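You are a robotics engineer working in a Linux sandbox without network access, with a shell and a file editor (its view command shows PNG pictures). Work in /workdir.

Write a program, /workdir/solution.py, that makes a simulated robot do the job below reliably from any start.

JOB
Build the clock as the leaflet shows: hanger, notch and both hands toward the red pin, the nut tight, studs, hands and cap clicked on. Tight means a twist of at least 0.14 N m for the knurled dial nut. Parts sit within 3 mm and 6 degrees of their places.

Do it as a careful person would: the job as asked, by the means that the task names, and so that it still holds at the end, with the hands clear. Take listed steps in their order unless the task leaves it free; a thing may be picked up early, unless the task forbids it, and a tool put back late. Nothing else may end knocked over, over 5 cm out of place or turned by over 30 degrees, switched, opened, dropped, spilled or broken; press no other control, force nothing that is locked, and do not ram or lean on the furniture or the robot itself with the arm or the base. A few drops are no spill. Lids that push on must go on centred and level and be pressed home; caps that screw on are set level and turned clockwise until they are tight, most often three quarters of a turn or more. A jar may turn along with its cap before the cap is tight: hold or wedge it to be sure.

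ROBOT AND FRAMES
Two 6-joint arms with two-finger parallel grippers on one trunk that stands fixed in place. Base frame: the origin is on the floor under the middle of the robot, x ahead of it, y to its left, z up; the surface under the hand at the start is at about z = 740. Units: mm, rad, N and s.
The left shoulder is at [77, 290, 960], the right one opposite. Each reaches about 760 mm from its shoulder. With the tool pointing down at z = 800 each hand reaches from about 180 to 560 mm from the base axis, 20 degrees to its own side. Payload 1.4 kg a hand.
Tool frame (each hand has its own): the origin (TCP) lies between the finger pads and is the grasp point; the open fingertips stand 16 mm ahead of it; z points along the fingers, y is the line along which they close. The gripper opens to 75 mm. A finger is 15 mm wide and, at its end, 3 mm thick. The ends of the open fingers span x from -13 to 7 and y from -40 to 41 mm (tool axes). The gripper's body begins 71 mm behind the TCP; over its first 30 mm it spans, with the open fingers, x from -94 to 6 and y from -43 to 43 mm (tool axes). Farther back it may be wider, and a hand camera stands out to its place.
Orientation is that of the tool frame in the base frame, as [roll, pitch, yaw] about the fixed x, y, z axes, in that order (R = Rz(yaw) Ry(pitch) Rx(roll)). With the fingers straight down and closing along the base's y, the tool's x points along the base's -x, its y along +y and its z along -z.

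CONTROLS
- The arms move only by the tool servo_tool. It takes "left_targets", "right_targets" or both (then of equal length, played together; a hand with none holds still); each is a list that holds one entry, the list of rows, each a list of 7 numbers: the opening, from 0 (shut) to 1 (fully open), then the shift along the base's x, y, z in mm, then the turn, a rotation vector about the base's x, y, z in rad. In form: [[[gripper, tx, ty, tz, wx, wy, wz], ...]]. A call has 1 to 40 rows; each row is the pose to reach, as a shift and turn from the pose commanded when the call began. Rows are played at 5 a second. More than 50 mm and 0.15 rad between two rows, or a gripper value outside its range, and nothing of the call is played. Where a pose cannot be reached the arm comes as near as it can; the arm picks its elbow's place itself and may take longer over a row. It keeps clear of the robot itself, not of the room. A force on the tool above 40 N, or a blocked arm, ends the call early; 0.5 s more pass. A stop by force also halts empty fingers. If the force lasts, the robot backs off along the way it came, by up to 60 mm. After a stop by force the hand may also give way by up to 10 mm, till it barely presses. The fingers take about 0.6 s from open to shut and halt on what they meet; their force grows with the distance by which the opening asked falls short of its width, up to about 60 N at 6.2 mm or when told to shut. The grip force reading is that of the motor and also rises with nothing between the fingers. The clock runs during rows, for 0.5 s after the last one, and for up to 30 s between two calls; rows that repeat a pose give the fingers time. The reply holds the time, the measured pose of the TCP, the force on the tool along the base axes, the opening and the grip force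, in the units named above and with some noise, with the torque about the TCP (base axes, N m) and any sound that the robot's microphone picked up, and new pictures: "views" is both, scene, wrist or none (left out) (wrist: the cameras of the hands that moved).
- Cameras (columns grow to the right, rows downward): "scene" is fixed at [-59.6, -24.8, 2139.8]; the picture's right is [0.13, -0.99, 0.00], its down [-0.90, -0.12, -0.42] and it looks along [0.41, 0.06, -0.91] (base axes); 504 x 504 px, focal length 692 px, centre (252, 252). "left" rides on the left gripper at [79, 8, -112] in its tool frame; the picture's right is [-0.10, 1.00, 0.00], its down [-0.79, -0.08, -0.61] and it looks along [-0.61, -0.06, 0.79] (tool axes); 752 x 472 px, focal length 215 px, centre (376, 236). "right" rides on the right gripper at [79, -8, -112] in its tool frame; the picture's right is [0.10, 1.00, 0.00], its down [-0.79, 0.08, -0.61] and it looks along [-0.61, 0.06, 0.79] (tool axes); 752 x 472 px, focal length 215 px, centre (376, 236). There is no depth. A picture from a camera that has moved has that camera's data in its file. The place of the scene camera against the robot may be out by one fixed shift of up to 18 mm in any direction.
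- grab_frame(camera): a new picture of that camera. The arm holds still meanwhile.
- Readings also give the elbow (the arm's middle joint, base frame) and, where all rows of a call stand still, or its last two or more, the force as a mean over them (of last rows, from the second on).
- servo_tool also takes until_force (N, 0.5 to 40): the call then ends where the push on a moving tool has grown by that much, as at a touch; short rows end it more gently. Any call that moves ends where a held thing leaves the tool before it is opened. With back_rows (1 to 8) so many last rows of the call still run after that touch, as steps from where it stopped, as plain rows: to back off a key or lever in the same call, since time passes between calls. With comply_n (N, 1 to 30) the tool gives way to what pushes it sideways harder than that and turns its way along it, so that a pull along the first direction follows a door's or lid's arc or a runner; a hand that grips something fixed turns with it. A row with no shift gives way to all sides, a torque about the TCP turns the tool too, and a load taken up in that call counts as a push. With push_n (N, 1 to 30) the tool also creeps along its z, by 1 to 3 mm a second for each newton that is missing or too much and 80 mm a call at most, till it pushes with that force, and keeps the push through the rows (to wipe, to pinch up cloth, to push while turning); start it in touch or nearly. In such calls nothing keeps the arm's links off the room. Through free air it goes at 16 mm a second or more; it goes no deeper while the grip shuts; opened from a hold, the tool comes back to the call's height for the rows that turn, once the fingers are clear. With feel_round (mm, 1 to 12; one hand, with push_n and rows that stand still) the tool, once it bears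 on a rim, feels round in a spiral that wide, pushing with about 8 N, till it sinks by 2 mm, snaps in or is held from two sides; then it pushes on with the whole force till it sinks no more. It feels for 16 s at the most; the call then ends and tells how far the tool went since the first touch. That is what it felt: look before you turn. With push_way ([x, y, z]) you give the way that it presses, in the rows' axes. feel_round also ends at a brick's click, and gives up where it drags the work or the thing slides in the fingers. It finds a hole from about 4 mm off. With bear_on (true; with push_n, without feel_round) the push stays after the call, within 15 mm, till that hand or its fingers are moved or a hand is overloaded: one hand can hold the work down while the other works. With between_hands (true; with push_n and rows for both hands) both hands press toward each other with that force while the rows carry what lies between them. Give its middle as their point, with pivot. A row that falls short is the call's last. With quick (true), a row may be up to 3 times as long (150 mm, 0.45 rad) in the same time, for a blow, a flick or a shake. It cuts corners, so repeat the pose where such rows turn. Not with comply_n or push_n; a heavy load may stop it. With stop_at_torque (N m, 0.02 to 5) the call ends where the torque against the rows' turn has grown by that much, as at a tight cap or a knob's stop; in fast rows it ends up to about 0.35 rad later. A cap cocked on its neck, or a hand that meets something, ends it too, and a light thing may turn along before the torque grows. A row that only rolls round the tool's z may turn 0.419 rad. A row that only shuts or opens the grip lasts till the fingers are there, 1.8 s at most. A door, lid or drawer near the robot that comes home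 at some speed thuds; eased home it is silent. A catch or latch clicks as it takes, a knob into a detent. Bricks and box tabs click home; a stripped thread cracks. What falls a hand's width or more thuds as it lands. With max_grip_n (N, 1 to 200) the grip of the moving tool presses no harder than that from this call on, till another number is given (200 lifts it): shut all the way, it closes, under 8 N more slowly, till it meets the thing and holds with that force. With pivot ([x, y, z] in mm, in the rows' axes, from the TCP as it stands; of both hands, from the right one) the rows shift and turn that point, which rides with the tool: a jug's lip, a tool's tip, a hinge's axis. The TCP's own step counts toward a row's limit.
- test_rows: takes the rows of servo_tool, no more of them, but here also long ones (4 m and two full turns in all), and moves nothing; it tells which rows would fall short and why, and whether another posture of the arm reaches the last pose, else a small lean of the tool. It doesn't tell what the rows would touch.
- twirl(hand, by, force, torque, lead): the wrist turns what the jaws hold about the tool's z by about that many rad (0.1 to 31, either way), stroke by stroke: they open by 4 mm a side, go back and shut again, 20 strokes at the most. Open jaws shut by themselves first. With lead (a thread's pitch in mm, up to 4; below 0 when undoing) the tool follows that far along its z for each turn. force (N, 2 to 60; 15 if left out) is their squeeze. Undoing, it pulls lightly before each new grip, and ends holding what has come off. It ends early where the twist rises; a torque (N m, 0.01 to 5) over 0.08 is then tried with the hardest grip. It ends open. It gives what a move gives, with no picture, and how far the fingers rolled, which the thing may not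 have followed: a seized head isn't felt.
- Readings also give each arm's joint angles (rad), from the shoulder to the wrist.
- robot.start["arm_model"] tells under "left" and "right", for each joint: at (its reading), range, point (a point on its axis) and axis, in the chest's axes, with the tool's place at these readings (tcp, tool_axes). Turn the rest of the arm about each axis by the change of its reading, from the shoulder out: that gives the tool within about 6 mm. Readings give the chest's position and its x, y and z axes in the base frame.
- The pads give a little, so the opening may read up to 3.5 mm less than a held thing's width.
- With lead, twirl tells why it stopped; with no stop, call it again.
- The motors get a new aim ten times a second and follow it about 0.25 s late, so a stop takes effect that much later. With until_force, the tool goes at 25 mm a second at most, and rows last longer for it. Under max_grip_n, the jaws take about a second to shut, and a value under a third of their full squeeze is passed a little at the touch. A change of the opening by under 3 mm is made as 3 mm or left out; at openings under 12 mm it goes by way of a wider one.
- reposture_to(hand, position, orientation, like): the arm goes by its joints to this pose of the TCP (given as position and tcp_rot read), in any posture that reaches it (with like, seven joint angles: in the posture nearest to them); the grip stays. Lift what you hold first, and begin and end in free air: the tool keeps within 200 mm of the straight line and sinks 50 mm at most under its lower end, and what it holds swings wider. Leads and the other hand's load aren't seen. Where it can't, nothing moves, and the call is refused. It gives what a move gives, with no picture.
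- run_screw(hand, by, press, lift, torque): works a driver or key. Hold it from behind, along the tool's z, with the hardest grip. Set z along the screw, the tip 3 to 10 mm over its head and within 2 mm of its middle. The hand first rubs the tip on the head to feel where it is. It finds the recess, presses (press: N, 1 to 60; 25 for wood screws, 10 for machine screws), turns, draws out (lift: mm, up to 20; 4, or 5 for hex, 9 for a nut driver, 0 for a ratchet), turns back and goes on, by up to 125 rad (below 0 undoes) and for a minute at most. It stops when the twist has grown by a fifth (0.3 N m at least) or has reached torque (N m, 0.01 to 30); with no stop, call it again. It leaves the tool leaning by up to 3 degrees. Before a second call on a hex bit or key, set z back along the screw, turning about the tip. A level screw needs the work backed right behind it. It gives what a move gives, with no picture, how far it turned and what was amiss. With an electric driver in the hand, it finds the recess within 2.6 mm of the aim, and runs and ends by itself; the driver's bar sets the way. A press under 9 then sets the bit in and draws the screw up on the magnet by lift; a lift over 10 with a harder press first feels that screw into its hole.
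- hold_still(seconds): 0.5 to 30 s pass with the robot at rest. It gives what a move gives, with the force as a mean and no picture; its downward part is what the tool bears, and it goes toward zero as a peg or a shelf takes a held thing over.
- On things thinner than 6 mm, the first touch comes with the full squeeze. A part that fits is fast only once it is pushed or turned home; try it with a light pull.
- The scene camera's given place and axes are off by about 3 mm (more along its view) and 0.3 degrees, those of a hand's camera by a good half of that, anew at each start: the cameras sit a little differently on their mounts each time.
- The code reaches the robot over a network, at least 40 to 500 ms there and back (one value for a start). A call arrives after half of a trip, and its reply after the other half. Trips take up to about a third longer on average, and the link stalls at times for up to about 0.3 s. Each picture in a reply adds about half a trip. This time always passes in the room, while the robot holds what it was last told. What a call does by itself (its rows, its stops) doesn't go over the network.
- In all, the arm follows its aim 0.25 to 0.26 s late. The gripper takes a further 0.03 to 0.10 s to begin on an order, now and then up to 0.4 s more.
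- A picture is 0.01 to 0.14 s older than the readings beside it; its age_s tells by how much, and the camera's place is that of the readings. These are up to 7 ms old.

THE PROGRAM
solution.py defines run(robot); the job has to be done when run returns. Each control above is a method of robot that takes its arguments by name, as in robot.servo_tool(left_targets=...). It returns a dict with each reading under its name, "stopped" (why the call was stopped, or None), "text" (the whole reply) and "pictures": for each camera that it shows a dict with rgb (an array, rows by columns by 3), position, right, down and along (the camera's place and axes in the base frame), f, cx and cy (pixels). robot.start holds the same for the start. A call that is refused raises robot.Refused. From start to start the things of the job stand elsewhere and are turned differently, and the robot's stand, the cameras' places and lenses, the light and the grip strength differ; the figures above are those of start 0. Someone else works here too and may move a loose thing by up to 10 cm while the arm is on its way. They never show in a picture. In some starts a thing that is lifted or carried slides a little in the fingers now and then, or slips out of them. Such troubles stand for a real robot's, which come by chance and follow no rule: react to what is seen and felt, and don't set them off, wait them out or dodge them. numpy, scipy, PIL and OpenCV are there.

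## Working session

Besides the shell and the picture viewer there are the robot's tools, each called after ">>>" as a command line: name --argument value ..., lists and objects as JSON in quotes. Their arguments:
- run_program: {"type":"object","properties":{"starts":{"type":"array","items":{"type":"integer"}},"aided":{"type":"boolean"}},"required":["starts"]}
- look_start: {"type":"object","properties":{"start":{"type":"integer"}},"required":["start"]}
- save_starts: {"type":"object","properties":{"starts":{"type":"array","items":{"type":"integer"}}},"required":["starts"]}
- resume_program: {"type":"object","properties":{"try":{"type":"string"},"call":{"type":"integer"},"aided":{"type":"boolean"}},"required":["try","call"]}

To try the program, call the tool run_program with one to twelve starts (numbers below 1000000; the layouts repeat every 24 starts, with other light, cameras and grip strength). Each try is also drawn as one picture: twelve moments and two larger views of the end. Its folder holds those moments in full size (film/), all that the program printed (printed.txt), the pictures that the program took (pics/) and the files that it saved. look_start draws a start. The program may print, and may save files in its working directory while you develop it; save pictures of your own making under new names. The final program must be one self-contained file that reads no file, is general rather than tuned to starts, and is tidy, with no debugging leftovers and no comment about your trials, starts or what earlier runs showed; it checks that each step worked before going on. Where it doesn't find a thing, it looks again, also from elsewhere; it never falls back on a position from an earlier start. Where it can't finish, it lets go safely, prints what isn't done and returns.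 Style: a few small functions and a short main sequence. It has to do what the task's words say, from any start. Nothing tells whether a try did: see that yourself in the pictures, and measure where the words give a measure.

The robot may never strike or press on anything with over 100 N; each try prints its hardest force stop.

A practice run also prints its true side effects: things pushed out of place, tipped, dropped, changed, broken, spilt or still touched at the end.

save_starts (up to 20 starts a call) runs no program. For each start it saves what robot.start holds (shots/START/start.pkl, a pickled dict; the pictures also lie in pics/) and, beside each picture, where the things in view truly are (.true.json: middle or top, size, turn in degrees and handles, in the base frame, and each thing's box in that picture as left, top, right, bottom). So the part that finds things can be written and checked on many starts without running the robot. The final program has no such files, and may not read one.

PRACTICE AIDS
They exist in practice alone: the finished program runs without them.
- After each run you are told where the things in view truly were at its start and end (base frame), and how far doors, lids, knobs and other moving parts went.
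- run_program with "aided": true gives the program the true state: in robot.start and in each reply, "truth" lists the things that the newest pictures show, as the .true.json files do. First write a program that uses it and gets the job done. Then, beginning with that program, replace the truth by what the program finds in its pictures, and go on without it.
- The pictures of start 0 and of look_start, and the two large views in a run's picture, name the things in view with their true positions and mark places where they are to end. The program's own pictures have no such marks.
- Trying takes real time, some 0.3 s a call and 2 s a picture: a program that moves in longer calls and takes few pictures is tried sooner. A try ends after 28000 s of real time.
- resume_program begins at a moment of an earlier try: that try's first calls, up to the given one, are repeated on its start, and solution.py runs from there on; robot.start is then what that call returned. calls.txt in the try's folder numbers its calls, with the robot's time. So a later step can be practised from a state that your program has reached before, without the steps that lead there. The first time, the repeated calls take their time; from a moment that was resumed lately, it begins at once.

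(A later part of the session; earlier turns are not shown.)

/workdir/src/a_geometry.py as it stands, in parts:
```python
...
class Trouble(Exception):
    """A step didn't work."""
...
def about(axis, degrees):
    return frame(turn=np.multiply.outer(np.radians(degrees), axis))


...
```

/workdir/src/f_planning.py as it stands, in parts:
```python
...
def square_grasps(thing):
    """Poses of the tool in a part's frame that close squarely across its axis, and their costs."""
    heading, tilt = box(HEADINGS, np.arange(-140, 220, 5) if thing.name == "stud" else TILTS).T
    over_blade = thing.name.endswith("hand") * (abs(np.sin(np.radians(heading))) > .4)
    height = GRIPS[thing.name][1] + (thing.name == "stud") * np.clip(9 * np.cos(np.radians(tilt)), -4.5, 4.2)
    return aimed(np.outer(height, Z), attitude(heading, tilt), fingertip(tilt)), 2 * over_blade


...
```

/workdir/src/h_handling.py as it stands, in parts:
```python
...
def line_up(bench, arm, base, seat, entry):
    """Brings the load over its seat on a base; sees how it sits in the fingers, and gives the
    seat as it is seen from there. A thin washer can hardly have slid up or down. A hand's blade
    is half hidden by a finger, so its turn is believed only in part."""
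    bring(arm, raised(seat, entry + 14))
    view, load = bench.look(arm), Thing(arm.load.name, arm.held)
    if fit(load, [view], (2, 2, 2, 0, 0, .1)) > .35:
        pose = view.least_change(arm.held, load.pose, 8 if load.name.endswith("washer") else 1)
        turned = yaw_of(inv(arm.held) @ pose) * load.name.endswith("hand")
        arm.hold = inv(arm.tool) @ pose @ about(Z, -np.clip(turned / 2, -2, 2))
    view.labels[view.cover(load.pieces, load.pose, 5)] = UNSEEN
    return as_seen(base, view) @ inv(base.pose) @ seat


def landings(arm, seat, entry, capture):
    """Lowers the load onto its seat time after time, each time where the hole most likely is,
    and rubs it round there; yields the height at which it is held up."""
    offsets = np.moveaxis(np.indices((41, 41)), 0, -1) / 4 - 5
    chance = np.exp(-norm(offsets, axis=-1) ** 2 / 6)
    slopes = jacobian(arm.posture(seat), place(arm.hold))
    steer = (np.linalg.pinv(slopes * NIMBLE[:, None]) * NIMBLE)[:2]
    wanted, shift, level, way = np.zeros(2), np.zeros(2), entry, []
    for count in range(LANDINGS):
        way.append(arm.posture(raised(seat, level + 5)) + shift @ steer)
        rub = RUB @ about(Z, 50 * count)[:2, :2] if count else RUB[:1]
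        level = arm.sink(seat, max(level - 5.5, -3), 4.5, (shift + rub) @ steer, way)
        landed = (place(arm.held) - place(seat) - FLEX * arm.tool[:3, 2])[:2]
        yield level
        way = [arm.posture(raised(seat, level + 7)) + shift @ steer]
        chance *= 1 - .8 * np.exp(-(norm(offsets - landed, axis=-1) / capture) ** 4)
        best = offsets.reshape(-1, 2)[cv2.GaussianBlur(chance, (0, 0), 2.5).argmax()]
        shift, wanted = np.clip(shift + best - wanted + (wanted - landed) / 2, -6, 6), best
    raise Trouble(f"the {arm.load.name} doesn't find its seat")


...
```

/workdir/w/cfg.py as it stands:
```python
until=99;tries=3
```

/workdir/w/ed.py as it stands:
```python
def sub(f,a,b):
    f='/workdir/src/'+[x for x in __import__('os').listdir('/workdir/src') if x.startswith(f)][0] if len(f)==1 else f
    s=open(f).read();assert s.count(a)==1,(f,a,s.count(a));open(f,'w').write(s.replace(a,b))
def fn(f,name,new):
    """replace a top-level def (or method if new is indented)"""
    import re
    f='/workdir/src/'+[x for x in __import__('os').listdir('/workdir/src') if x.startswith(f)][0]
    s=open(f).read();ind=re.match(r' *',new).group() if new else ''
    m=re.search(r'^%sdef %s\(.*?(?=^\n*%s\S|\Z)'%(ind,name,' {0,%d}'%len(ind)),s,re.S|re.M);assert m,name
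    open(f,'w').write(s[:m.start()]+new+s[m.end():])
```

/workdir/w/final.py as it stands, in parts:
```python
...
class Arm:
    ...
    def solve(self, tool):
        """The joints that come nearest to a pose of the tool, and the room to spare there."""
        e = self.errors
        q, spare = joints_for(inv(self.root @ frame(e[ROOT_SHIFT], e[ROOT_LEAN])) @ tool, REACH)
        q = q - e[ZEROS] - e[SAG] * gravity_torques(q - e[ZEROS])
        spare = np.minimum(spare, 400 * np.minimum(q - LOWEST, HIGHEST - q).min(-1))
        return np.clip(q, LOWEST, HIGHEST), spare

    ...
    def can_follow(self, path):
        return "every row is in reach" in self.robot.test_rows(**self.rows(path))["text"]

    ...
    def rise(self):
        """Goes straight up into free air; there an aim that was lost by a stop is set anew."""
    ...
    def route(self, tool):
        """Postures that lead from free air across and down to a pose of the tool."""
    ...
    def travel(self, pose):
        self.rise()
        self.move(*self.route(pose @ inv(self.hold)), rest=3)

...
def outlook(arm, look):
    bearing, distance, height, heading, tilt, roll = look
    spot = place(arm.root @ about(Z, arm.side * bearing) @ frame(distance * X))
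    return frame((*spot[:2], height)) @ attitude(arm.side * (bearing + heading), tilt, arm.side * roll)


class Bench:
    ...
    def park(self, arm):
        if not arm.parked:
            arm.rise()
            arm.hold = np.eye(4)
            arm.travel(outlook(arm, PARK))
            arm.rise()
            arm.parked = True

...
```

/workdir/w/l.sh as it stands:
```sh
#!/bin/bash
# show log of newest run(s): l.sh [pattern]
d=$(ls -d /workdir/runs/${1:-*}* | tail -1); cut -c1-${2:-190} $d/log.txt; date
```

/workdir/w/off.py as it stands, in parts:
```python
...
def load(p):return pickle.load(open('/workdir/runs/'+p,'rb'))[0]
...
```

```bash
cd /workdir && w/l.sh 085 260 | sed 's/  */ /g' | tail -60; tail -22 runs/085*/calls.txt | cut -c1-260
```

```text
 stud [370.7 -89. 740. ] yaw 0.0 lean 0
 stud [402.1 220.5 740. ] yaw 0.0 lean 0
 missing []
===== 1 making room call 71 time 174.90 real 156
71 pick left cap [428.5 126.7 740. ] lean 0 [424.5 127.4 760.8] h-10 t30 r0
74 still True [430.2 128.1 740.3] yaw 0.00 TRUE [435.0, 126.0, 745.0] yaw -179.0 tilt 0
76 sink l [-0.4 1.5 -0.1] F [-0.3, 0.7, 1.5]
77 gap 0 12.60 [426.6 129.3 760.9] h-10 t30 r0
78 picked, opening 11.50 tool off [1.9 2. 0.2]
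78 put_down left [352. 96. 740.] lean 0 [349. 98.5 760.8] h-40 t30 r0
82 sink l [-0.3 0.5 3.8] F [-2.8, 2.0, 7.4]
83 press l 0 [351.9 96.4 740.4] F [-0.3, -0.1, 1.2] 
===== 2 the movement call 84 time 239.60 real 193
85 pick left movement [337.5 312.4 740. ] lean 0 [335.9 314.8 777.3] h-56 t25 r0
87 still True [339.3 312.3 740.1] yaw -76.02 TRUE [346.0, 300.0, 769.0] yaw -166.0 tilt 0
90 sink l [-0.7 0.8 0.2] F [0.2, 0.3, 0.1]
91 gap 0 6.30 [337.2 315.6 777.6] h-56 t25 r-0
92 picked, opening 6.30 tool off [1.3 0.8 0.2]
92 line_up left [510.4 148.2 807.4] h20 t25 r-0 spare 95
95 hold change [ 0. 0.3 -0.3] -0.4 deg seat change [ 0.6 0.3 -0.3] held [511.1 149.8 793.9] TRUE [528.0, 150.0, 823.0] yaw -90.0 tilt 0
## movement [-0.1 0.6 -0.1]
## built_in movement 0.47 [ 1.8 0.9 -1.3] 0.02
104 built [514.1 149.5 770. ] TRUE [531.0, 150.0, 799.0] yaw -90.0 tilt 0
===== 3 the rubber washer call 104 time 290.40 real 218
105 pick left rubber washer [377.2 28.2 740. ] lean 0 [374.9 30.1 757.6] h-40 t25 r0
107 still True [378.4 28.5 740.1] yaw 0.00 TRUE [384.0, 28.0, 741.0] yaw -157.0 tilt 0
111 sink l [-1.2 -0.5 3.3] F [-1.9, 1.7, 4.8]
112 press l 2.00 [377. 28.1 739.7] F [0.3, -0.7, 1.9] 
113 gap 0 20.80 [374.4 30.2 757.4] h-40 t25 r-0
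113 picked, opening 20.80 tool off [-0.5 0.1 -0.3]
113 line_up left [510.3 151. 807.2] h-20 t25 r-0 spare 108
116 hold change [ 1.4 -0.6 -0.3] -0.0 deg seat change [ 0.4 0.4 -0.7] held [514.6 150.6 841.7] TRUE [520.0, 151.0, 844.0] yaw -133.0 tilt 2
124 sink l [-0.7 1. -1.4] F [0.0, 0.6, 0.4]
## built_in rubber washer 0.57 [-0.9 1.3 0.3] 0.00
127 built [514.1 149.5 786. ] TRUE [519.0, 151.0, 787.0] yaw -133.0 tilt 0
===== 4 the dial call 127 time 335.20 real 242
## dial 0.75 [572.6 386.3 791.5]
136 gap 0 12.20 [496.6 399. 807.7] h-101 t-1 r65
## dial in hand 0.72 [ 0.8 -2.6 -1.6] [-0.2 0.6 -1.4] off [-4. -6.3 67.7] [ 0.8 1.6 -1.7]
## dial in hand 0.75 [0.4 1. 0.1] [ 0.1 -0.2 -0.2] off [-2.2 1.7 57.4] [-0.5 -0.7 0.1]
153 sink l [-0. -1.9 0.3] F [-0.9, 0.1, 1.0]
## dial on 0.78 [-0.5 -2.4 0.9] [-0.1 0.1 0.1]
===== 5 the brass washer call 156 time 411.30 real 284
157 pick right brass washer [501.4 43.7 740. ] lean 0 [500.2 36.6 755.8] h80 t45 r0
 !! 158 None None left hand out of reach, approached as far as the arm can: row 2 (row 2: the arm would meet the other arm; short by 28.0 mm and 0.035 rad) [0.878, 0.745, 0.0, 2.133, -0.904, 2.93, -1.042] [0.709, 0.67, 0.0, 1.065, 0.895, 1.745, 0.403]
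## the left arm stopped: out of reach
159 pick right brass washer [501.4 43.7 740. ] lean 0 [500.2 36.6 755.8] h80 t45 r0
 !! 160 None None left hand out of reach, approached as far as the arm can: row 1 (row 1: the arm would meet the other arm; short by 21.0 mm and 0.035 rad) [0.864, 0.742, 0.0, 2.126, -0.853, 2.92, -1.012] [0.709, 0.67, 0.0, 1.065, 0.895, 1.745, 0.403]
## the left arm stopped: out of reach
161 pick right brass washer [501.4 43.7 740. ] lean 0 [500.2 36.6 755.8] h80 t45 r0
 !! 162 None None left hand out of reach, approached as far as the arm can: row 1 (row 1: the arm would meet the other arm; short by 23.0 mm and 0.035 rad) [0.85, 0.74, 0.0, 2.122, -0.833, 2.913, -1.0] [0.709, 0.67, 0.0, 1.065, 0.895, 1.745, 0.403]
## the left arm stopped: out of reach
 !! 164 None None left hand out of reach, approached as far as the arm can: row 1 (row 1: the arm would meet the other arm; short by 21.0 mm and 0.035 rad) [0.836, 0.74, 0.0, 2.121, -0.815, 2.904, -0.988] [0.709, 0.67, 0.0, 1.065, 0.895, 1.745, 0.403]
## the left arm stopped: out of reach
 !! 166 None None left hand out of reach, approached as far as the arm can: row 1 (row 1: the arm would meet the other arm; short by 22.0 mm and 0.035 rad) [0.827, 0.738, 0.0, 2.117, -0.785, 2.901, -0.967] [0.709, 0.67, 0.0, 1.065, 0.895, 1.745, 0.403]
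## the left arm stopped: out of reach
 !! 168 None None left hand out of reach, approached as far as the arm can: row 1 (row 1: the arm would meet the other arm; short by 21.0 mm and 0.035 rad) [0.817, 0.738, 0.0, 2.114, -0.766, 2.894, -0.956] [0.709, 0.67, 0.0, 1.065, 0.895, 1.745, 0.403]
## the left arm stopped: out of reach
## END at step 5 of 15 calls 170 time 434.70 real 298
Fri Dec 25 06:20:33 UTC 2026
149 401.4 s servo_tool
150 403.0 s servo_tool
151 404.5 s servo_tool
152 406.1 s servo_tool
153 407.4 s servo_tool
154 408.8 s servo_tool
155 411.3 s servo_tool
156 411.6 s grab_frame
157 414.4 s servo_tool
158 416.3 s servo_tool
159 417.2 s reposture_to
160 418.9 s servo_tool
161 419.8 s reposture_to
162 421.5 s servo_tool
163 422.4 s reposture_to
164 423.4 s servo_tool
165 424.3 s reposture_to
166 425.3 s servo_tool
167 426.2 s reposture_to
168 427.2 s servo_tool
169 428.1 s reposture_to
170 434.7 s servo_tool
```

```bash
cd /workdir && python3 - <<'E'
import sys;sys.path.insert(0,'w')
from ed import *
fn('g','park','''    def park(self, arm):
        """Takes an arm out of the way; the other one goes first if it blocks that way."""
        if arm.parked:
            return
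        arm.rise()
        is_free = arm.other.parked or arm.can_follow(arm.route(outlook(arm, PARK)))
        for each in (arm,) if is_free else (arm.other, arm):
            each.rise()
            each.hold = np.eye(4)
            each.travel(outlook(each, PARK))
            each.rise()
            each.parked = True
''')
E
cat w/dev.py; ls runs/085*/ | grep ck
```

```text
# development wrapper: logs, checkpoints, resume
import os;os.environ['OPENBLAS_NUM_THREADS']='1';os.environ['OMP_NUM_THREADS']='1'
import sys,pickle,json,glob,time,types,traceback,builtins
M=types.ModuleType('clk');sys.modules['clk']=M
for f in sorted(glob.glob('/workdir/src/*.py')):exec(compile(open(f).read(),f,'exec'),M.__dict__)
import numpy as np,cv2
from numpy.linalg import inv,norm
np.set_printoptions(precision=1,suppress=True,linewidth=200)
CFG={};exec(open('/workdir/w/cfg.py').read(),CFG)
LOG=[];M.TRIES=CFG.get('tries',M.TRIES);M.LANDINGS=CFG.get('landings',M.LANDINGS)
def log(*a):
    open('log.txt','a').write(' '.join(('%.2f'%x if isinstance(x,float) else str(x)) for x in a)+'\n')
def say(*a):
    log('##',*a)
    if isinstance(a[0],Exception) and not isinstance(a[0],M.Trouble):log(traceback.format_exc()[-1200:])
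    if not str(a[0]).startswith('  '):builtins.print(*a)
M.print=say
class Rob:
    def __init__(s,r):s.r=r;s.start=r.start;s.Refused=r.Refused;s.n=0;s.t=0;s.truth=[];s.pics=0
    def __getattr__(s,k):
        f=getattr(s.r,k)
        def g(**kw):
            t0=time.time();o=f(**kw);s.n+=1;open('times.txt','a').write('%d %s %.1f %.1f\n'%(s.n,k,o.get('time',s.t)-s.t,time.time()-t0));s.t=o.get('time',s.t)
            if o.get('truth'):s.truth=o['truth']
            if k=='grab_frame':s.pics+=1
            if o.get('stopped') or o.get('heard') or 'out of reach' in o['text']:log('   !!',s.n,o.get('stopped'),o.get('heard'),' '.join(l for l in o['text'].split('\n') if 'reach' in l)[:400] if 'out of reach' in o['text'] else '',*([o['left_joint angles'],o['right_joint angles']] if 'out of reach' in o['text'] else []))
            return o
        return g
R=None
def tru(name,near=None):
    c=[t for t in R.truth if (name in t['name'] and not(name=='dial' and ('nut' in t['name'] or 'washer' in t['name'] or 'stud' in t['name'])))]
    if near is not None:c.sort(key=lambda t:norm(np.array(t['centre'][:2])-near[:2]))
    return 'TRUE %s yaw %s tilt %s'%(c[0]['centre'],c[0].get('yaw'),c[0].get('tilt')) if c else ''
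def desc(T):return '%s h%.0f t%.0f r%.0f'%(M.place(T),M.wrapped(M.heading_of(T[:3,1])-90),np.degrees(np.arcsin(-T[2,0])),np.degrees(np.arcsin(T[2,1])))
def wrap(owner,name,pre=None,post=None):
    f=getattr(owner,name)
    def g(*a,**k):
        if pre:pre(*a,**k)
        o=f(*a,**k)
        if post:post(o,*a,**k)
        return o
    setattr(owner,name,g)
wrap(M,'pick',lambda b,a,t,g:log(R.n,'pick',a.name,t.name,M.place(t.pose),'lean %.0f'%M.lean_of(t.pose),desc(t.pose@g)),lambda o,b,a,t,g:log(R.n,'  picked, opening',a.opening,'tool off',M.place(a.tool)-M.place(t.pose@g)))
wrap(M,'put_down',lambda b,a,p:log(R.n,'put_down',a.name,M.place(p),'lean %.0f'%M.lean_of(p),desc(p@inv(a.hold))))
wrap(M.Bench,'search',lambda b,t,s:log(R.n,'search',t.name,np.array(s)),lambda o,b,t,s:log(R.n,'  found',M.place(t.pose),'lean %.0f'%M.lean_of(t.pose),tru(t.name,M.place(t.pose))))
def still(o,b,t,v):log(R.n,'  still',o is not None,None if o is None else M.place(o),'yaw',None if o is None else M.yaw_of(o),tru(t.name,M.place(t.pose)))
wrap(M.Bench,'seen_close',None,still)
H={}
wrap(M,'line_up',lambda b,a,base,s,e:(H.update(h=a.hold),log(R.n,'line_up',a.name,desc(s@inv(a.hold)),'spare %.0f'%a.solve(s@inv(a.hold))[1])),lambda o,b,a,base,s,e:log(R.n,'  hold change',a.held[:3,:3]@M.place(inv(H['h'])@a.hold),'%.1f deg'%M.yaw_of(inv(H['h'])@a.hold),'seat change',M.place(o)-M.place(s),'held',M.place(a.held),tru(a.load.name,M.place(s))))
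wrap(M.Arm,'sink',None,lambda o,a,p,*r,**k:log(R.n,'    sink',a.name[0],M.place(a.held)-M.place(p),'F',a.reply[a.name+'_force']))
wrap(M.Arm,'press',None,lambda o,a,f:log(R.n,'    press',a.name[0],f,M.place(a.held),'F',a.reply[a.name+'_force'],a.heard))
wrap(M.Arm,'push',lambda a,f:H.update(p=M.place(a.held)),lambda o,a,f:log(R.n,'    push',a.name[0],f,'moved',M.place(a.held)-H['p'],a.heard))
wrap(M.Arm,'can_follow',None,lambda o,a,p:log(R.n,'    can_follow',o,desc(a.true_pose(p[-1]))))
wrap(M,'build_in',lambda b,a,base,s:H.update(n=a.load.name),lambda o,b,a,base,s:log(R.n,'  built',M.place(s),tru(H['n'],M.place(s))))
wrap(M,'leave_clicked',lambda b,a,s:H.update(n=a.load.name),lambda o,b,a,s:log(R.n,'  built',M.place(s)))
wrap(M.Arm,'set_gap',None,lambda o,a,g,*r:(CFG.get('gaps') or (g==0 and r and r[0]<20)) and log(R.n,'    gap',g,a.opening,desc(a.tool)))
FITS=[]
def fitlog(o,t,views,*a,**k):
    if len(views)==1 and CFG.get('draw',1) and H.get('on'):
        v=views[0];FITS.append((R.n,t.name,t.pose,t.pieces,o,v))
wrap(M,'fit',None,fitlog)
def flush():
    seen={}
    for n,name,pose,pieces,o,v in FITS:
        seen.setdefault(n,dict(rgb=cv2.imencode('.jpg',v.rgb,[1,97])[1],camera=v.camera,tool=v.tool,q=v.q,gap=v.gap,arm=v.arm.name,f=v.focus,mid=v.middle,fits=[]))['fits'].append((name,pose,o))
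    for n,d in seen.items():pickle.dump(d,open(f'v{n}.pkl','wb'))
    FITS.clear()
def save(b,k):
    b.robot=None
    for a in b.arms:a.robot=None;a.reply={x:y for x,y in a.reply.items() if x!='pictures'}
    pickle.dump((b,k,R.n),open(f'ck{k}.pkl','wb'))
    b.robot=R
    for a in b.arms:a.robot=R
def run(robot):
    global R
    R=Rob(robot);t0=time.time()
    if CFG.get('resume'):
        b,k,R.n=pickle.load(open('/workdir/runs/'+CFG['resume'],'rb'));b.robot=R
        for a in b.arms:a.robot=R
        b.arms[1].other,b.arms[0].other=b.arms
        b.__dict__.setdefault('table',np.ones(M.MAP_SIZE,bool))
        for t in b.things()+b.loose:t.__dict__.setdefault('has_fallen',False);t.__dict__.setdefault('take_higher',0)
    else:b,k=M.Bench(R),0
    try:
        while k<min(len(M.STEPS),CFG.get('until',99)):
            H['on']=k>0
            log('=====',k,M.STEPS[k][0],'call',R.n,'time',R.t,'real %.0f'%(time.time()-t0))
            ok=M.attempt(b,M.STEPS[k][1]);flush()
            if not ok:break
            if k==0:
                for t in b.things():log('   ',t.name,M.place(t.pose),'yaw %.1f lean %.0f'%(M.yaw_of(t.pose),M.lean_of(t.pose)))
                log('    missing',[t.name for t in b.loose+[b.rack,b.rail] if t.pose is None])
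            k+=1;save(b,k)
        if CFG.get('extra'):CFG['extra'](M,b,R,log)
        for a in b.arms:M.attempt(b,lambda b:b.park(a))
    except Exception:
        flush();say(traceback.format_exc()[-900:])
    say('END at step',k,'of',len(M.STEPS),'calls',R.n,'time',R.t,'real %.0f'%(time.time()-t0))
ck1.pkl
ck2.pkl
ck3.pkl
ck4.pkl
ck5.pkl
```

```bash
cd /workdir && echo "until=99;tries=3;resume='085_start66/ck5.pkl'" > w/cfg.py
```

```text
(no output)
```

>>> resume_program --try "085_start66" --call 156 --aided true

```text
start 66: the program ran to its end; ended at 1543 s after 357 calls; force stops 0; side effects: none; picture: runs/086_start66/film.png
truly, at the start (base frame, mm): clock movement middle [346.0, 300.0, 769.0], turned -166.0 degrees; poured dial middle [575.0, 385.0, 795.0], turned -125.0 degrees; rubber washer middle [384.0, 28.0, 741.0], turned -157.0 degrees; brass washer middle [508.0, 44.0, 741.0], turned -161.0 degrees; knurled dial nut middle [364.0, -187.0, 744.0], turned -75.0 degrees; hour stud middle [408.0, 220.0, 747.0], turned 14.0 degrees; hour stud middle [572.0, -245.0, 747.0], turned -135.0 degrees; hour stud middle [590.0, 10.0, 747.0], turned 118.0 degrees; hour stud middle [378.0, -89.0, 747.0], turned 52.0 degrees; short hour hand middle [628.0, 307.0, 744.0], turned 61.0 degrees; long minute hand middle [502.0, 495.0, 744.0], turned 62.0 degrees; centre cap middle [435.0, 126.0, 745.0], turned -179.0 degrees
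truly, at the end (base frame, mm): poured dial middle [519.0, 150.0, 792.0], turned -90.0 degrees; brass washer middle [519.0, 150.0, 796.0], turned 153.0 degrees; knurled dial nut middle [519.0, 150.0, 801.0], turned -70.0 degrees; hour stud middle [519.0, 216.0, 797.0], turned 23.0 degrees; hour stud middle [519.0, 84.0, 797.0], turned -75.0 degrees; hour stud middle [585.0, 150.0, 797.0], turned 88.0 degrees; hour stud middle [453.0, 150.0, 797.0], turned 39.0 degrees; short hour hand middle [539.0, 151.0, 812.0], turned -89.0 degrees; long minute hand middle [552.0, 152.0, 820.0], turned -87.0 degrees; centre cap middle [519.0, 150.0, 830.0], turned -108.0 degrees
the hour hand doesn't find its seat
END at step 15 of 15 calls 513 time 1543.4 real 893
```

```bash
cd /workdir && w/l.sh 086 170 | grep -v "twist\|stroke\|press \|gap " | sed 's/  */ /g' | awk '/===== 5/{f=1} /===== 6/{f=0} /===== 12/{f=1} /=====|##|!!|push/{if(!f)print} f{print}' | head -120
```

```text
===== 5 the brass washer call 156 time 0 real 0
157 pick right brass washer [501.4 43.7 740. ] lean 0 [500.2 36.6 755.8] h80 t45 r0
158 can_follow False [252.8 529.8 970. ] h50 t-0 r0
162 still True [502.7 44.4 740.3] yaw 0.00 TRUE [508.0, 44.0, 741.0] yaw -161.0 tilt 0
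165 sink r [1. 3.4 4.7] F [-1.5, -1.4, 3.3]
166 sink r [-0.1 3. 0.4] F [-2.1, -1.2, 0.7]
168 picked, opening 19.50 tool off [0.3 2.5 0.1]
168 line_up right [509.8 145.9 814.7] h40 t45 r0 spare 29
171 hold change [-0.3 -0.9 -0.6] -0.0 deg seat change [-1.3 -2.9 -0.3] held [511.7 149.2 842. ] TRUE [517.0, 151.0, 843.0] yaw 156.0 tilt 0
177 sink r [-0.5 1.7 0.5] F [0.6, 0.1, 0.6]
## built_in brass washer 0.75 [-0.1 0.7 -0.2] 0.00
180 built [514.1 149.5 795. ] TRUE [519.0, 149.0, 796.0] yaw 155.0 tilt 0
===== 6 the nut call 180 time 472.50 real 32
## built_in nut 0.50 [0.5 1. 0.4] 0.00
===== 7 tightening the nut call 202 time 527.30 real 65
 !! 266 stopped in row 4 (left hand): the torque grew by the amount asked; the commanded pose is now the measured one None 
===== 8 stud 1 call 273 time 779.60 real 267
 !! 293 None snap 
293 push l 23 moved [-0.3 0.2 -0.6] snap
===== 9 stud 2 call 294 time 839.60 real 317
 !! 317 None snap 
317 push l 23 moved [-0.3 0.4 -0.2] snap
===== 10 stud 3 call 318 time 915.50 real 378
 !! 339 None snap 
339 push r 23 moved [ 0.9 -0.9 -0.1] snap
===== 11 stud 4 call 340 time 983.30 real 437
 !! 368 None snap 
368 push r 23 moved [ 0.5 -0.4 3.3] snap
===== 12 the hour hand call 369 time 1077.80 real 546
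371 pick left hour hand [640.5 297.6 740. ] lean 0 [637. 295.4 760.5] h32 t30 r0
372 can_follow True [ 252.8 -529.7 970. ] h-50 t-0 r-0
375 still True [640.9 296.9 740. ] yaw 150.67 TRUE [628.0, 307.0, 744.0] yaw 61.0 tilt 0
377 sink l [-1.4 2.2 -1.8] F [8.9, -1.2, -1.5]
379 sink l [-0.9 2.1 0.2] F [0.2, 0.2, 0.9]
381 picked, opening 12.60 tool off [-0.6 1.7 -1.5]
381 line_up left [516. 152.7 827. ] h-120 t30 r0 spare 15
384 hold change [ 0.1 0.7 -0.6] 12.4 deg seat change [-0. -0. 0.] held [518.4 148.2 843.6] TRUE [544.0, 155.0, 848.0] yaw -76.0 tilt 1
390 sink l [30.5 -5.7 0.1] F [-4.1, 1.2, 0.0]
391 push l 23 moved [-0.6 0.5 -2.3] 
392 sink l [27.1 -4.6 -8. ] F [-6.4, 0.9, -0.6]
393 push l 23 moved [ 1.6 -0.5 -0.4] 
394 sink l [25.3 -3.4 -7.4] F [8.2, -1.7, 0.1]
395 push l 23 moved [ 3. -0.6 1.5] 
396 sink l [28.1 -1.5 -7.2] F [3.0, -0.2, 0.6]
397 push l 23 moved [ 2. -0.3 -0.3] 
398 sink l [25.8 0.8 -7.7] F [3.0, -0.5, 0.5]
399 push l 23 moved [ 2.1 -0.3 0.8] 
400 sink l [30.3 -1.1 -7.3] F [-5.5, 1.1, -0.7]
401 push l 27 moved [-0.7 -0. 0.1] 
402 sink l [25.8 -0.4 -7.8] F [-2.6, -0.2, -0.4]
403 push l 27 moved [ 4.3 -1.1 0.8] 
404 sink l [24.2 -0.6 -8. ] F [-4.2, 0.3, 0.1]
405 sink l [23.9 -0.4 -7.9] F [-4.4, 1.2, -0.6]
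406 sink l [27. -1.1 -7.8] F [-4.4, 0.4, -0.7]
407 sink l [24. -0.4 -7.5] F [0.0, -0.8, 0.2]
408 sink l [30.8 -1.9 -7.2] F [-0.2, -0.1, 0.3]
409 push l 27 moved [ 3.9 -1.2 1.4] 
410 sink l [24. 0. -7.4] F [3.5, -1.5, -0.8]
411 sink l [25.6 -0.3 -7.7] F [3.0, 0.7, -0.4]
412 sink l [23.5 -0.9 -7.6] F [4.3, -0.8, 0.5]
413 push l 27 moved [ 1.4 -0.7 0.3] 
414 sink l [25.6 -0. -8.3] F [-12.3, 1.7, -0.4]
415 sink l [27.1 -0.4 -7.9] F [4.5, -1.6, 0.7]
416 sink l [29.8 -2.1 -7.6] F [-4.5, 0.1, -1.3]
417 sink l [26.7 -0.7 -5.6] F [-5.1, 0.6, -0.8]
418 push l 23 moved [ 0.2 -0. -1.7] 
419 sink l [26.3 -0.8 -7.6] F [5.4, -1.0, 1.7]
420 sink l [27.7 -0.5 -7.6] F [1.0, 0.2, 0.7]
421 sink l [24. 0.2 -7.9] F [4.0, -0.6, 0.7]
422 sink l [29.2 -1.5 -7.6] F [-5.2, 1.3, -0.6]
423 sink l [25.2 -0.1 -7.9] F [-2.3, 0.5, -0.2]
## the hour hand doesn't find its seat
425 put_down left [639.6 299. 740. ] lean 0 [636.5 297.1 759. ] h31 t30 r0
428 sink l [-1.2 2.3 4.4] F [-3.9, -0.3, 2.4]
430 pick left hour hand [639.5 301.2 740. ] lean 0 [636. 299.2 760.5] h31 t30 r0
433 still False None yaw None TRUE [621.0, 304.0, 744.0] yaw 72.0 tilt 0
433 search hour hand [639.5 301.2 740. ]
436 found [635.2 298.1 740. ] lean 0 TRUE [621.0, 304.0, 744.0] yaw 72.0 tilt 0
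436 pick left hour hand [635.2 298.1 740. ] lean 0 [631.1 298. 760.5] h2 t30 r0
438 still True [635.3 298.7 740. ] yaw 161.75 TRUE [621.0, 304.0, 744.0] yaw 72.0 tilt 0
442 sink l [-0.2 1.9 -1.5] F [-1.1, 0.3, 0.3]
444 picked, opening 12.00 tool off [ 1.7 2.5 -1.9]
444 put_down left [370. 0. 740.] lean 0 [370.8 2.3 758.6] h-110 t30 r0
449 sink l [-0.4 0.6 3.2] F [0.0, 0.2, 4.8]
451 pick left hour hand [369.5 0.7 740. ] lean 0 [367. -0.7 760.8] h30 t25 r0
454 still True [369.7 1. 740.1] yaw 48.76 TRUE [388.0, 15.0, 744.0] yaw -41.0 tilt 0
456 sink l [-0.6 -0.5 -0.3] F [-0.5, 0.5, 0.6]
458 picked, opening 12.00 tool off [-0.1 -0.6 -1.7]
458 line_up left [510.7 150.8 827.1] h-20 t25 r-0 spare 103
461 hold change [-0.1 0.1 -0.4] -0.3 deg seat change [-0.5 0.6 0.4] held [512.7 150.9 842.4] TRUE [537.0, 151.0, 846.0] yaw -89.0 tilt 0
466 sink l [1.4 0.8 3.7] F [0.5, -0.8, 3.5]
 !! 467 None snap 
467 push l 23 moved [-0.1 0.1 -0.4] snap
468 built [514.1 149.5 808. ]
===== 13 the minute hand call 468 time 1406.40 real 796
469 pick left minute hand [526.8 480.5 740. ] lean 0 [525.9 477.7 760.8] h72 t25 r0
471 still False None yaw None TRUE [464.0, 536.0, 744.0] yaw 62.0 tilt 0
471 search minute hand [526.8 480.5 740. ]
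474 found [489.9 522.6 740. ] lean 0 TRUE [464.0, 536.0, 744.0] yaw 62.0 tilt 0
474 pick left minute hand [489.9 522.6 740. ] lean 0 [491. 521.4 761. ] h132 t20 r0
476 still True [488. 524.6 740.4] yaw 151.64 TRUE [464.0, 536.0, 744.0] yaw 62.0 tilt 0
478 sink l [-0.2 1.5 0.3] F [-0.1, -1.1, 0.4]
480 picked, opening 11.80 tool off [-1.7 3.7 -0.6]
480 line_up left [513.6 149.8 836.1] h-20 t20 r-0 spare 78
483 hold change [-1. 0.4 -0.7] -1.3 deg seat change [-0.1 1.3 0.3] held [512. 150.3 840.8] TRUE [549.0, 151.0, 846.0] yaw -89.0 tilt 0
485 sink l [-0.2 -1.4 14.1] F [3.1, -0.9, 7.7]
487 sink l [ 1.1 -0.4 10.2] F [2.2, -1.6, 6.6]
488 sink l [ 0.6 0.4 10.1] F [-3.1, 1.3, 2.6]
489 sink l [ 0.2 0.5 10.5] F [-1.2, 0.6, 2.5]
490 sink l [ 1. 0.3 10.2] F [-0.3, 0.6, 2.8]
494 sink l [ 1.2 -1.1 3.2] F [0.7, -0.3, 3.9]
 !! 495 None snap 
495 push l 23 moved [ 0. 0.5 -0.5] snap
496 built [514.1 149.5 816. ]
===== 14 the cap call 496 time 1498.30 real 866
497 pick left cap [351.9 96.4 740. ] lean 0 [349.6 98.3 761.1] h-40 t25 r0
499 still True [351.5 96.1 740. ] yaw -30.00 TRUE [357.0, 96.0, 745.0] yaw 152.0 tilt 0
502 sink l [-2. 0.1 -0.7] F [-0.5, -0.4, 1.2]
504 picked, opening 11.50 tool off [-2.3 -0.5 -0.7]
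504 line_up left [511.9 145.9 844.9] h60 t25 r-0 spare 46
```

```bash
cd /workdir && python3 - <<'E'
import sys;sys.path.insert(0,'w')
from ed import *
sub('h','''        arm.hold = inv(arm.tool) @ pose @ about(Z, -np.clip(turned / 2, -2, 2))
''','''        arm.hold = inv(arm.tool) @ pose @ about(Z, -np.clip(turned / 2, -2, 2))
    if arm.solve(seat @ inv(arm.hold))[1] < -6:
        raise Trouble(f"the {load.name} has turned too far in the fingers")
''')
sub('h','''        yield level
        way = [''','''        if norm(landed) > 14:
            break
        yield level
        way = [''')
sub('f','2 * over_blade','3 * over_blade')
E
cat src/a_geometry.py | sed -n 85,160p; echo "until=99;tries=3" > w/cfg.py
```

```text
def disc(diameter, low, high, x=0, y=0):
    angle = np.linspace(0, 2 * np.pi, 16 if diameter < 40 else 64, endpoint=False)
    rim = np.c_[np.cos(angle), np.sin(angle)] * diameter / 2 + (x, y)
    return np.array([(*point, z) for z in (low, high) for point in rim])


def box(*spans):
    return np.array(list(itertools.product(*spans)), float)


# -------------------------------------------------------------- kinematics

AXES = np.array([Z, Y, Y, Y, Z, X])
LINKS = frame([(20, 0, 0), (0, 0, 264), (245, 0, 60), (74, 0, 0), (0, 0, 0), (166.3, 0, -44)])
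FLANGE = about(Y, 90)
LOWEST = np.array([-1.9, -1.4, -1.4, -1.48, -1.45, -2.0])
HIGHEST = np.array([1.9, 1.95, 1.3, 1.48, 1.45, 2.0])
WEIGHTS = ((1, (0, 0, 132), 11.8), (2, (122, 0, 60), 8.8), (3, (50, 0, 20), 4.4),
           (4, (30, 0, 0), 3.9), (5, (60, 0, 0), 5.9))    # link, centre, N
REACH = 508                             # nearer to full stretch, friction reads as a great force
STIFFNESS = np.array([80, 80, 80, 10, 10, 10.0])          # N m / rad
FRICTION = np.array([3, 7, 5, 4, 3, 3]) / 1000            # rad by which a joint trails
PLAY = np.array([2.1, 0, 0, 0, 1.0, 0]) / 1000            # rad by which a link trails its motor


def chain(q):
    """The six joints' frames and the tool's pose, from the arm's root."""
    turns, pose, joints = frame(turn=q[..., None] * AXES), np.eye(4), []
    for j in range(6):
        joints.append(pose @ turns[..., j, :, :])
        pose = joints[-1] @ LINKS[j]
    return joints, pose @ FLANGE


def joints_for(pose, reach=516):
    """Inverse of chain, with the wrist kept within reach of the shoulder; also gives the room to
    spare, below 0 if the pose is too far off or brings the wrist too near to the trunk."""
    flange = pose @ inv(FLANGE)
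    wrist = place(flange @ inv(LINKS[5]))
    swing = np.arctan2(wrist[..., 1], wrist[..., 0])
    m = about(Z, -np.degrees(swing)) @ flange
    pitch = np.arctan2(-m[..., 2, 0], m[..., 0, 0])
    out = np.hypot(wrist[..., 0], wrist[..., 1]) - 20 - 74 * np.cos(pitch)
    up = wrist[..., 2] + 74 * np.sin(pitch)
    upper, fore, span = 264, np.hypot(245, 60), np.hypot(out, up)
    bend = np.arccos((span.clip(20, reach) ** 2 - upper ** 2 - fore ** 2) / (2 * upper * fore))
    shoulder = np.arctan2(out, up) - np.arctan2(fore * np.sin(bend), upper + fore * np.cos(bend))
    elbow = bend - np.arctan2(245, 60)
    q = np.stack([swing, shoulder, elbow, pitch - shoulder - elbow,
                  np.arcsin(np.clip(m[..., 1, 0], -1, 1)),
                  np.arctan2(-m[..., 1, 2], m[..., 1, 1])], -1)
    from_trunk = np.hypot(np.maximum((out + 20) * np.cos(swing) - 90, 0), np.maximum(up + 60, 0))
    return q, np.minimum(reach - span, 2 * (from_trunk - 66))


def jacobian(q, point=(0, 0, 0)):
    """How far a point of the tool moves for each joint's turn: (..., 6, 3), mm / rad."""
    joints, tool = chain(q)
    spot = place(tool @ frame(point))
    return np.stack([np.cross(joint[..., :3, :3] @ axis, spot - place(joint))
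                     for joint, axis in zip(joints, AXES)], -2)


def gravity_torques(q):
    joints, _ = chain(q)
    torques = np.zeros(q.shape)
    for link, centre, weight in WEIGHTS:
        spot = place(joints[link] @ frame(centre))
        for j in range(1, link + 1):
            lever = np.cross(joints[j][..., :3, :3] @ AXES[j], spot - place(joints[j]))
            torques[..., j] -= weight * lever[..., 2] / 1000
    return torques
```

>>> run_program --starts '[55]' --aided true

```text
start 55: the program ran to its end; ended at 666 s after 228 calls; force stops 0; side effects: none; picture: runs/087_start55/film.png
truly, at the start (base frame, mm): clock movement middle [406.0, 136.0, 769.0], turned -59.0 degrees; poured dial middle [625.0, 385.0, 795.0], turned -125.0 degrees; rubber washer middle [485.0, 44.0, 741.0], turned 152.0 degrees; brass washer middle [435.0, 33.0, 741.0], turned -174.0 degrees; knurled dial nut middle [457.0, -185.0, 744.0], turned 122.0 degrees; hour stud middle [535.0, 329.0, 747.0], turned 70.0 degrees; hour stud middle [531.0, 54.0, 747.0], turned 118.0 degrees; hour stud middle [599.0, -244.0, 747.0], turned 29.0 degrees; hour stud middle [638.0, -205.0, 747.0], turned 172.0 degrees; short hour hand middle [444.0, 472.0, 744.0], turned 148.0 degrees; long minute hand middle [385.0, 319.0, 744.0], turned -170.0 degrees; centre cap middle [720.0, 158.0, 745.0], turned -119.0 degrees
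truly, at the end (base frame, mm): clock movement middle [580.0, 150.0, 799.0], turned -90.0 degrees; poured dial middle [753.0, 406.0, 743.0], turned -128.0 degrees; rubber washer middle [569.0, 150.0, 787.0], turned 174.0 degrees; brass washer middle [435.0, 33.0, 741.0], turned -174.0 degrees; knurled dial nut middle [457.0, -185.0, 744.0], turned 122.0 degrees; hour stud middle [535.0, 329.0, 747.0], turned 70.0 degrees; hour stud middle [331.0, 53.0, 747.0], turned 129.0 degrees; hour stud middle [599.0, -244.0, 747.0], turned 29.0 degrees; hour stud middle [638.0, -205.0, 747.0], turned 172.0 degrees; short hour hand middle [444.0, 472.0, 744.0], turned 148.0 degrees; long minute hand middle [385.0, 319.0, 744.0], turned -170.0 degrees; centre cap middle [439.0, -43.0, 745.0], turned -118.0 degrees
the right arm stopped: out of reach
the right arm stopped: out of reach
the right arm stopped: out of reach
END at step 4 of 15 calls 228 time 665.7 real 404
```

```bash
cd /workdir && w/l.sh 087 330 | sed 's/  */ /g' | awk '/===== 1/{f=1} f{print}' | head -120
```

```text
===== 1 making room call 72 time 175.50 real 143
72 pick left cap [710.5 158.6 740. ] lean 0 [704.2 163.9 758.6] h-40 t50 r0
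75 still True [710.5 160.2 739.7] yaw 0.00 TRUE [720.0, 158.0, 745.0] yaw -119.0 tilt 0
78 sink l [ 2.3 -1.2 -0.2] F [-2.0, 0.5, 0.7]
79 gap 0 12.20 [706.8 163.3 755.9] h-41 t51 r0
80 picked, opening 11.70 tool off [ 2.8 -0.8 -2.9]
80 put_down left [426. -38. 740.] lean 0 [422.5 -35. 756.1] h-40 t51 r0
85 sink l [ 3. -5.1 4.1] F [-1.2, 1.0, 2.8]
86 press l 0 [429.6 -43.6 740.7] F [0.1, 0.7, -0.6] 
87 pick left stud [521.3 54.2 740. ] lean 0 [519.4 56.5 762.8] h-50 t25 r0
90 still True [520.6 53.2 740.1] yaw 0.00 TRUE [531.0, 54.0, 747.0] yaw 118.0 tilt 0
93 sink l [-0.9 -0.4 0.6] F [0.0, 0.0, 0.7]
94 gap 0 13.30 [517.5 55.1 761.8] h-50 t25 r-0
95 picked, opening 12.60 tool off [-1.5 -1.9 -1.3]
95 put_down left [322. 52. 740.] lean 0 [319.9 53.8 761.5] h-40 t25 r-0
99 sink l [-0.5 -0.5 4.2] F [-0.9, 2.2, 6.4]
100 press l 0 [321.8 51.3 740.9] F [0.0, 0.7, 1.4] 
101 search stud [322. 52. 740.]
112 found [321.4 51.8 740. ] lean 0 TRUE [331.0, 53.0, 747.0] yaw 129.0 tilt 0
===== 2 the movement call 112 time 325.30 real 219
112 pick left movement [386.9 129.9 740. ] lean 0 [382.9 129.8 777. ] h2 t30 r0
114 still True [388.4 128.6 740.3] yaw 31.65 TRUE [406.0, 136.0, 769.0] yaw -59.0 tilt 0
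117 sink l [-1.1 -0.2 0.1] F [0.5, 0.8, 0.8]
118 gap 0 6.30 [383.4 128. 776.8] h2 t30 r-0
119 picked, opening 6.30 tool off [ 0.5 -1.8 -0.2]
119 line_up left [556.4 152.3 806.5] h-30 t30 r-0 spare 81
122 hold change [ 0.6 -0.3 0.6] -0.4 deg seat change [ 0.2 -0.3 -0.4] held [558.3 150.7 793. ] TRUE [579.0, 151.0, 822.0] yaw -90.0 tilt 1
## movement [ 0.4 -0.1 0.3]
## built_in movement 0.50 [ 2.2 -0.9 -0.8] 0.24
131 built [560.7 149.8 770. ] TRUE [582.0, 150.0, 799.0] yaw -90.0 tilt 0
===== 3 the rubber washer call 131 time 372.80 real 242
132 pick left rubber washer [475.3 43.3 740. ] lean 0 [471.8 45.3 757.3] h-30 t30 r0
134 still True [476.2 43.9 740.1] yaw 0.00 TRUE [485.0, 44.0, 741.0] yaw 152.0 tilt 0
138 sink l [-1.3 -0.8 3.6] F [-1.7, 1.1, 4.5]
139 press l 2.00 [474.4 43.4 740.1] F [0.6, -1.2, 2.2] 
140 gap 0 20.40 [470.6 45.6 757.2] h-30 t29 r-0
140 picked, opening 20.40 tool off [-1.1 0.3 -0.1]
140 line_up left [555.1 150.8 807.1] h-10 t29 r-0 spare 79
143 hold change [ 1.4 -0.4 0.3] 0.0 deg seat change [ 0.2 -0.9 -0.9] held [562. 149. 842.7] TRUE [570.0, 150.0, 845.0] yaw 173.0 tilt 3
150 sink l [-0. 0.6 -0. ] F [0.0, -0.6, 0.7]
## built_in rubber washer 0.71 [-1.1 0.3 0.3] -0.00
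153 built [560.7 149.8 786. ] TRUE [569.0, 150.0, 787.0] yaw 174.0 tilt 0
===== 4 the dial call 153 time 415.60 real 266
## dial 0.67 [618.5 387. 793.3]
162 gap 0 8.70 [544.6 404.4 814.6] h-105 t-2 r71
 !! 166 None None right hand out of reach, approached as far as the arm can: row 26 (row 26: the arm would meet the other arm; short by 7.0 mm and 0.017 rad) [0.81, 0.902, 0.0, 2.012, -1.22, 2.803, -1.499] [0.627, 0.646, 0.0, 1.159, 0.661, 1.848, 0.323]
## the right arm stopped: out of reach
169 can_follow True [ 252.8 -529.7 970. ] h-50 t-0 r0
170 put_down left [618.5 387. 793.3] lean 0 [536.2 403.1 798.7] h-101 t0 r68
172 sink l [12. 3.2 38.5] F [-1.0, -0.8, 2.4]
173 press l 0 [630.9 390. 829.7] F [0.4, -0.5, 0.2] 
## dial 0.45 [628.4 383.4 793.5]
184 gap 0 6.30 [556.4 397.5 820.5] h-107 t-2 r72
 !! 188 None None right hand out of reach, approached as far as the arm can: row 26 (row 26: the arm would meet the other arm; short by 4.0 mm and 0.0 rad) [0.812, 0.897, 0.0, 2.012, -1.201, 2.806, -1.482] [0.634, 0.651, 0.0, 1.148, 0.668, 1.847, 0.321]
## the right arm stopped: out of reach
 !! 189 None None left hand out of reach, approached as far as the arm can: row 1 (row 1: the arm would meet the other arm; short by 3.0 mm and 0.017 rad) [0.812, 0.897, 0.0, 2.012, -1.201, 2.806, -1.482] [0.634, 0.651, 0.0, 1.148, 0.668, 1.845, 0.321]
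 !! 191 None None left hand out of reach, approached as far as the arm can: row 2 (row 2: the arm would meet the other arm; short by 3.0 mm and 0.0 rad) [0.812, 0.897, 0.0, 2.012, -1.201, 2.808, -1.482] [0.634, 0.649, 0.0, 1.148, 0.668, 1.845, 0.321]
193 can_follow True [ 252.8 -529.7 970. ] h-50 t-0 r0
194 put_down left [628.4 383.4 793.5] lean 0 [545.8 397.6 798.8] h-100 t0 r68
197 sink l [11.4 3.3 36.6] F [0.4, -0.6, 2.6]
198 press l 0 [640.4 386.7 827.6] F [0.7, 1.3, -0.4] 
## dial 0.42 [635.1 387.7 793.6]
209 gap 0 8.80 [559.5 402.2 811.1] h-103 t-1 r71
 !! 213 None None right hand out of reach, approached as far as the arm can: row 27 (row 27: the arm would meet the other arm; short by 32.0 mm and 0.052 rad) [0.808, 0.902, 0.0, 2.016, -1.215, 2.801, -1.491] [0.639, 0.644, 0.0, 1.155, 0.663, 1.85, 0.326]
## the right arm stopped: out of reach
 !! 214 None None left hand out of reach, approached as far as the arm can: row 3 (row 3: the arm would meet the other arm; short by 4.0 mm and 0.0 rad) [0.81, 0.902, 0.0, 2.025, -1.194, 2.794, -1.491] [0.639, 0.644, 0.0, 1.155, 0.663, 1.85, 0.326]
 !! 216 None None left hand out of reach, approached as far as the arm can: row 2 (row 2: the arm would meet the other arm; short by 5.0 mm and 0.0 rad) [0.81, 0.895, 0.0, 2.026, -1.19, 2.794, -1.491] [0.637, 0.644, 0.0, 1.155, 0.663, 1.85, 0.326]
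218 can_follow True [ 252.8 -529.7 970. ] h-50 t-0 r0
219 put_down left [635.1 387.7 793.6] lean 0 [552.4 401.7 799. ] h-100 t0 r68
223 sink l [11.2 2.4 35.2] F [-0.2, 0.6, 3.0]
224 press l 0 [647. 390.2 826.4] F [1.1, -0.7, -0.7] 
## END at step 4 of 15 calls 228 time 665.70 real 404
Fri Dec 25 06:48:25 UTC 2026
```

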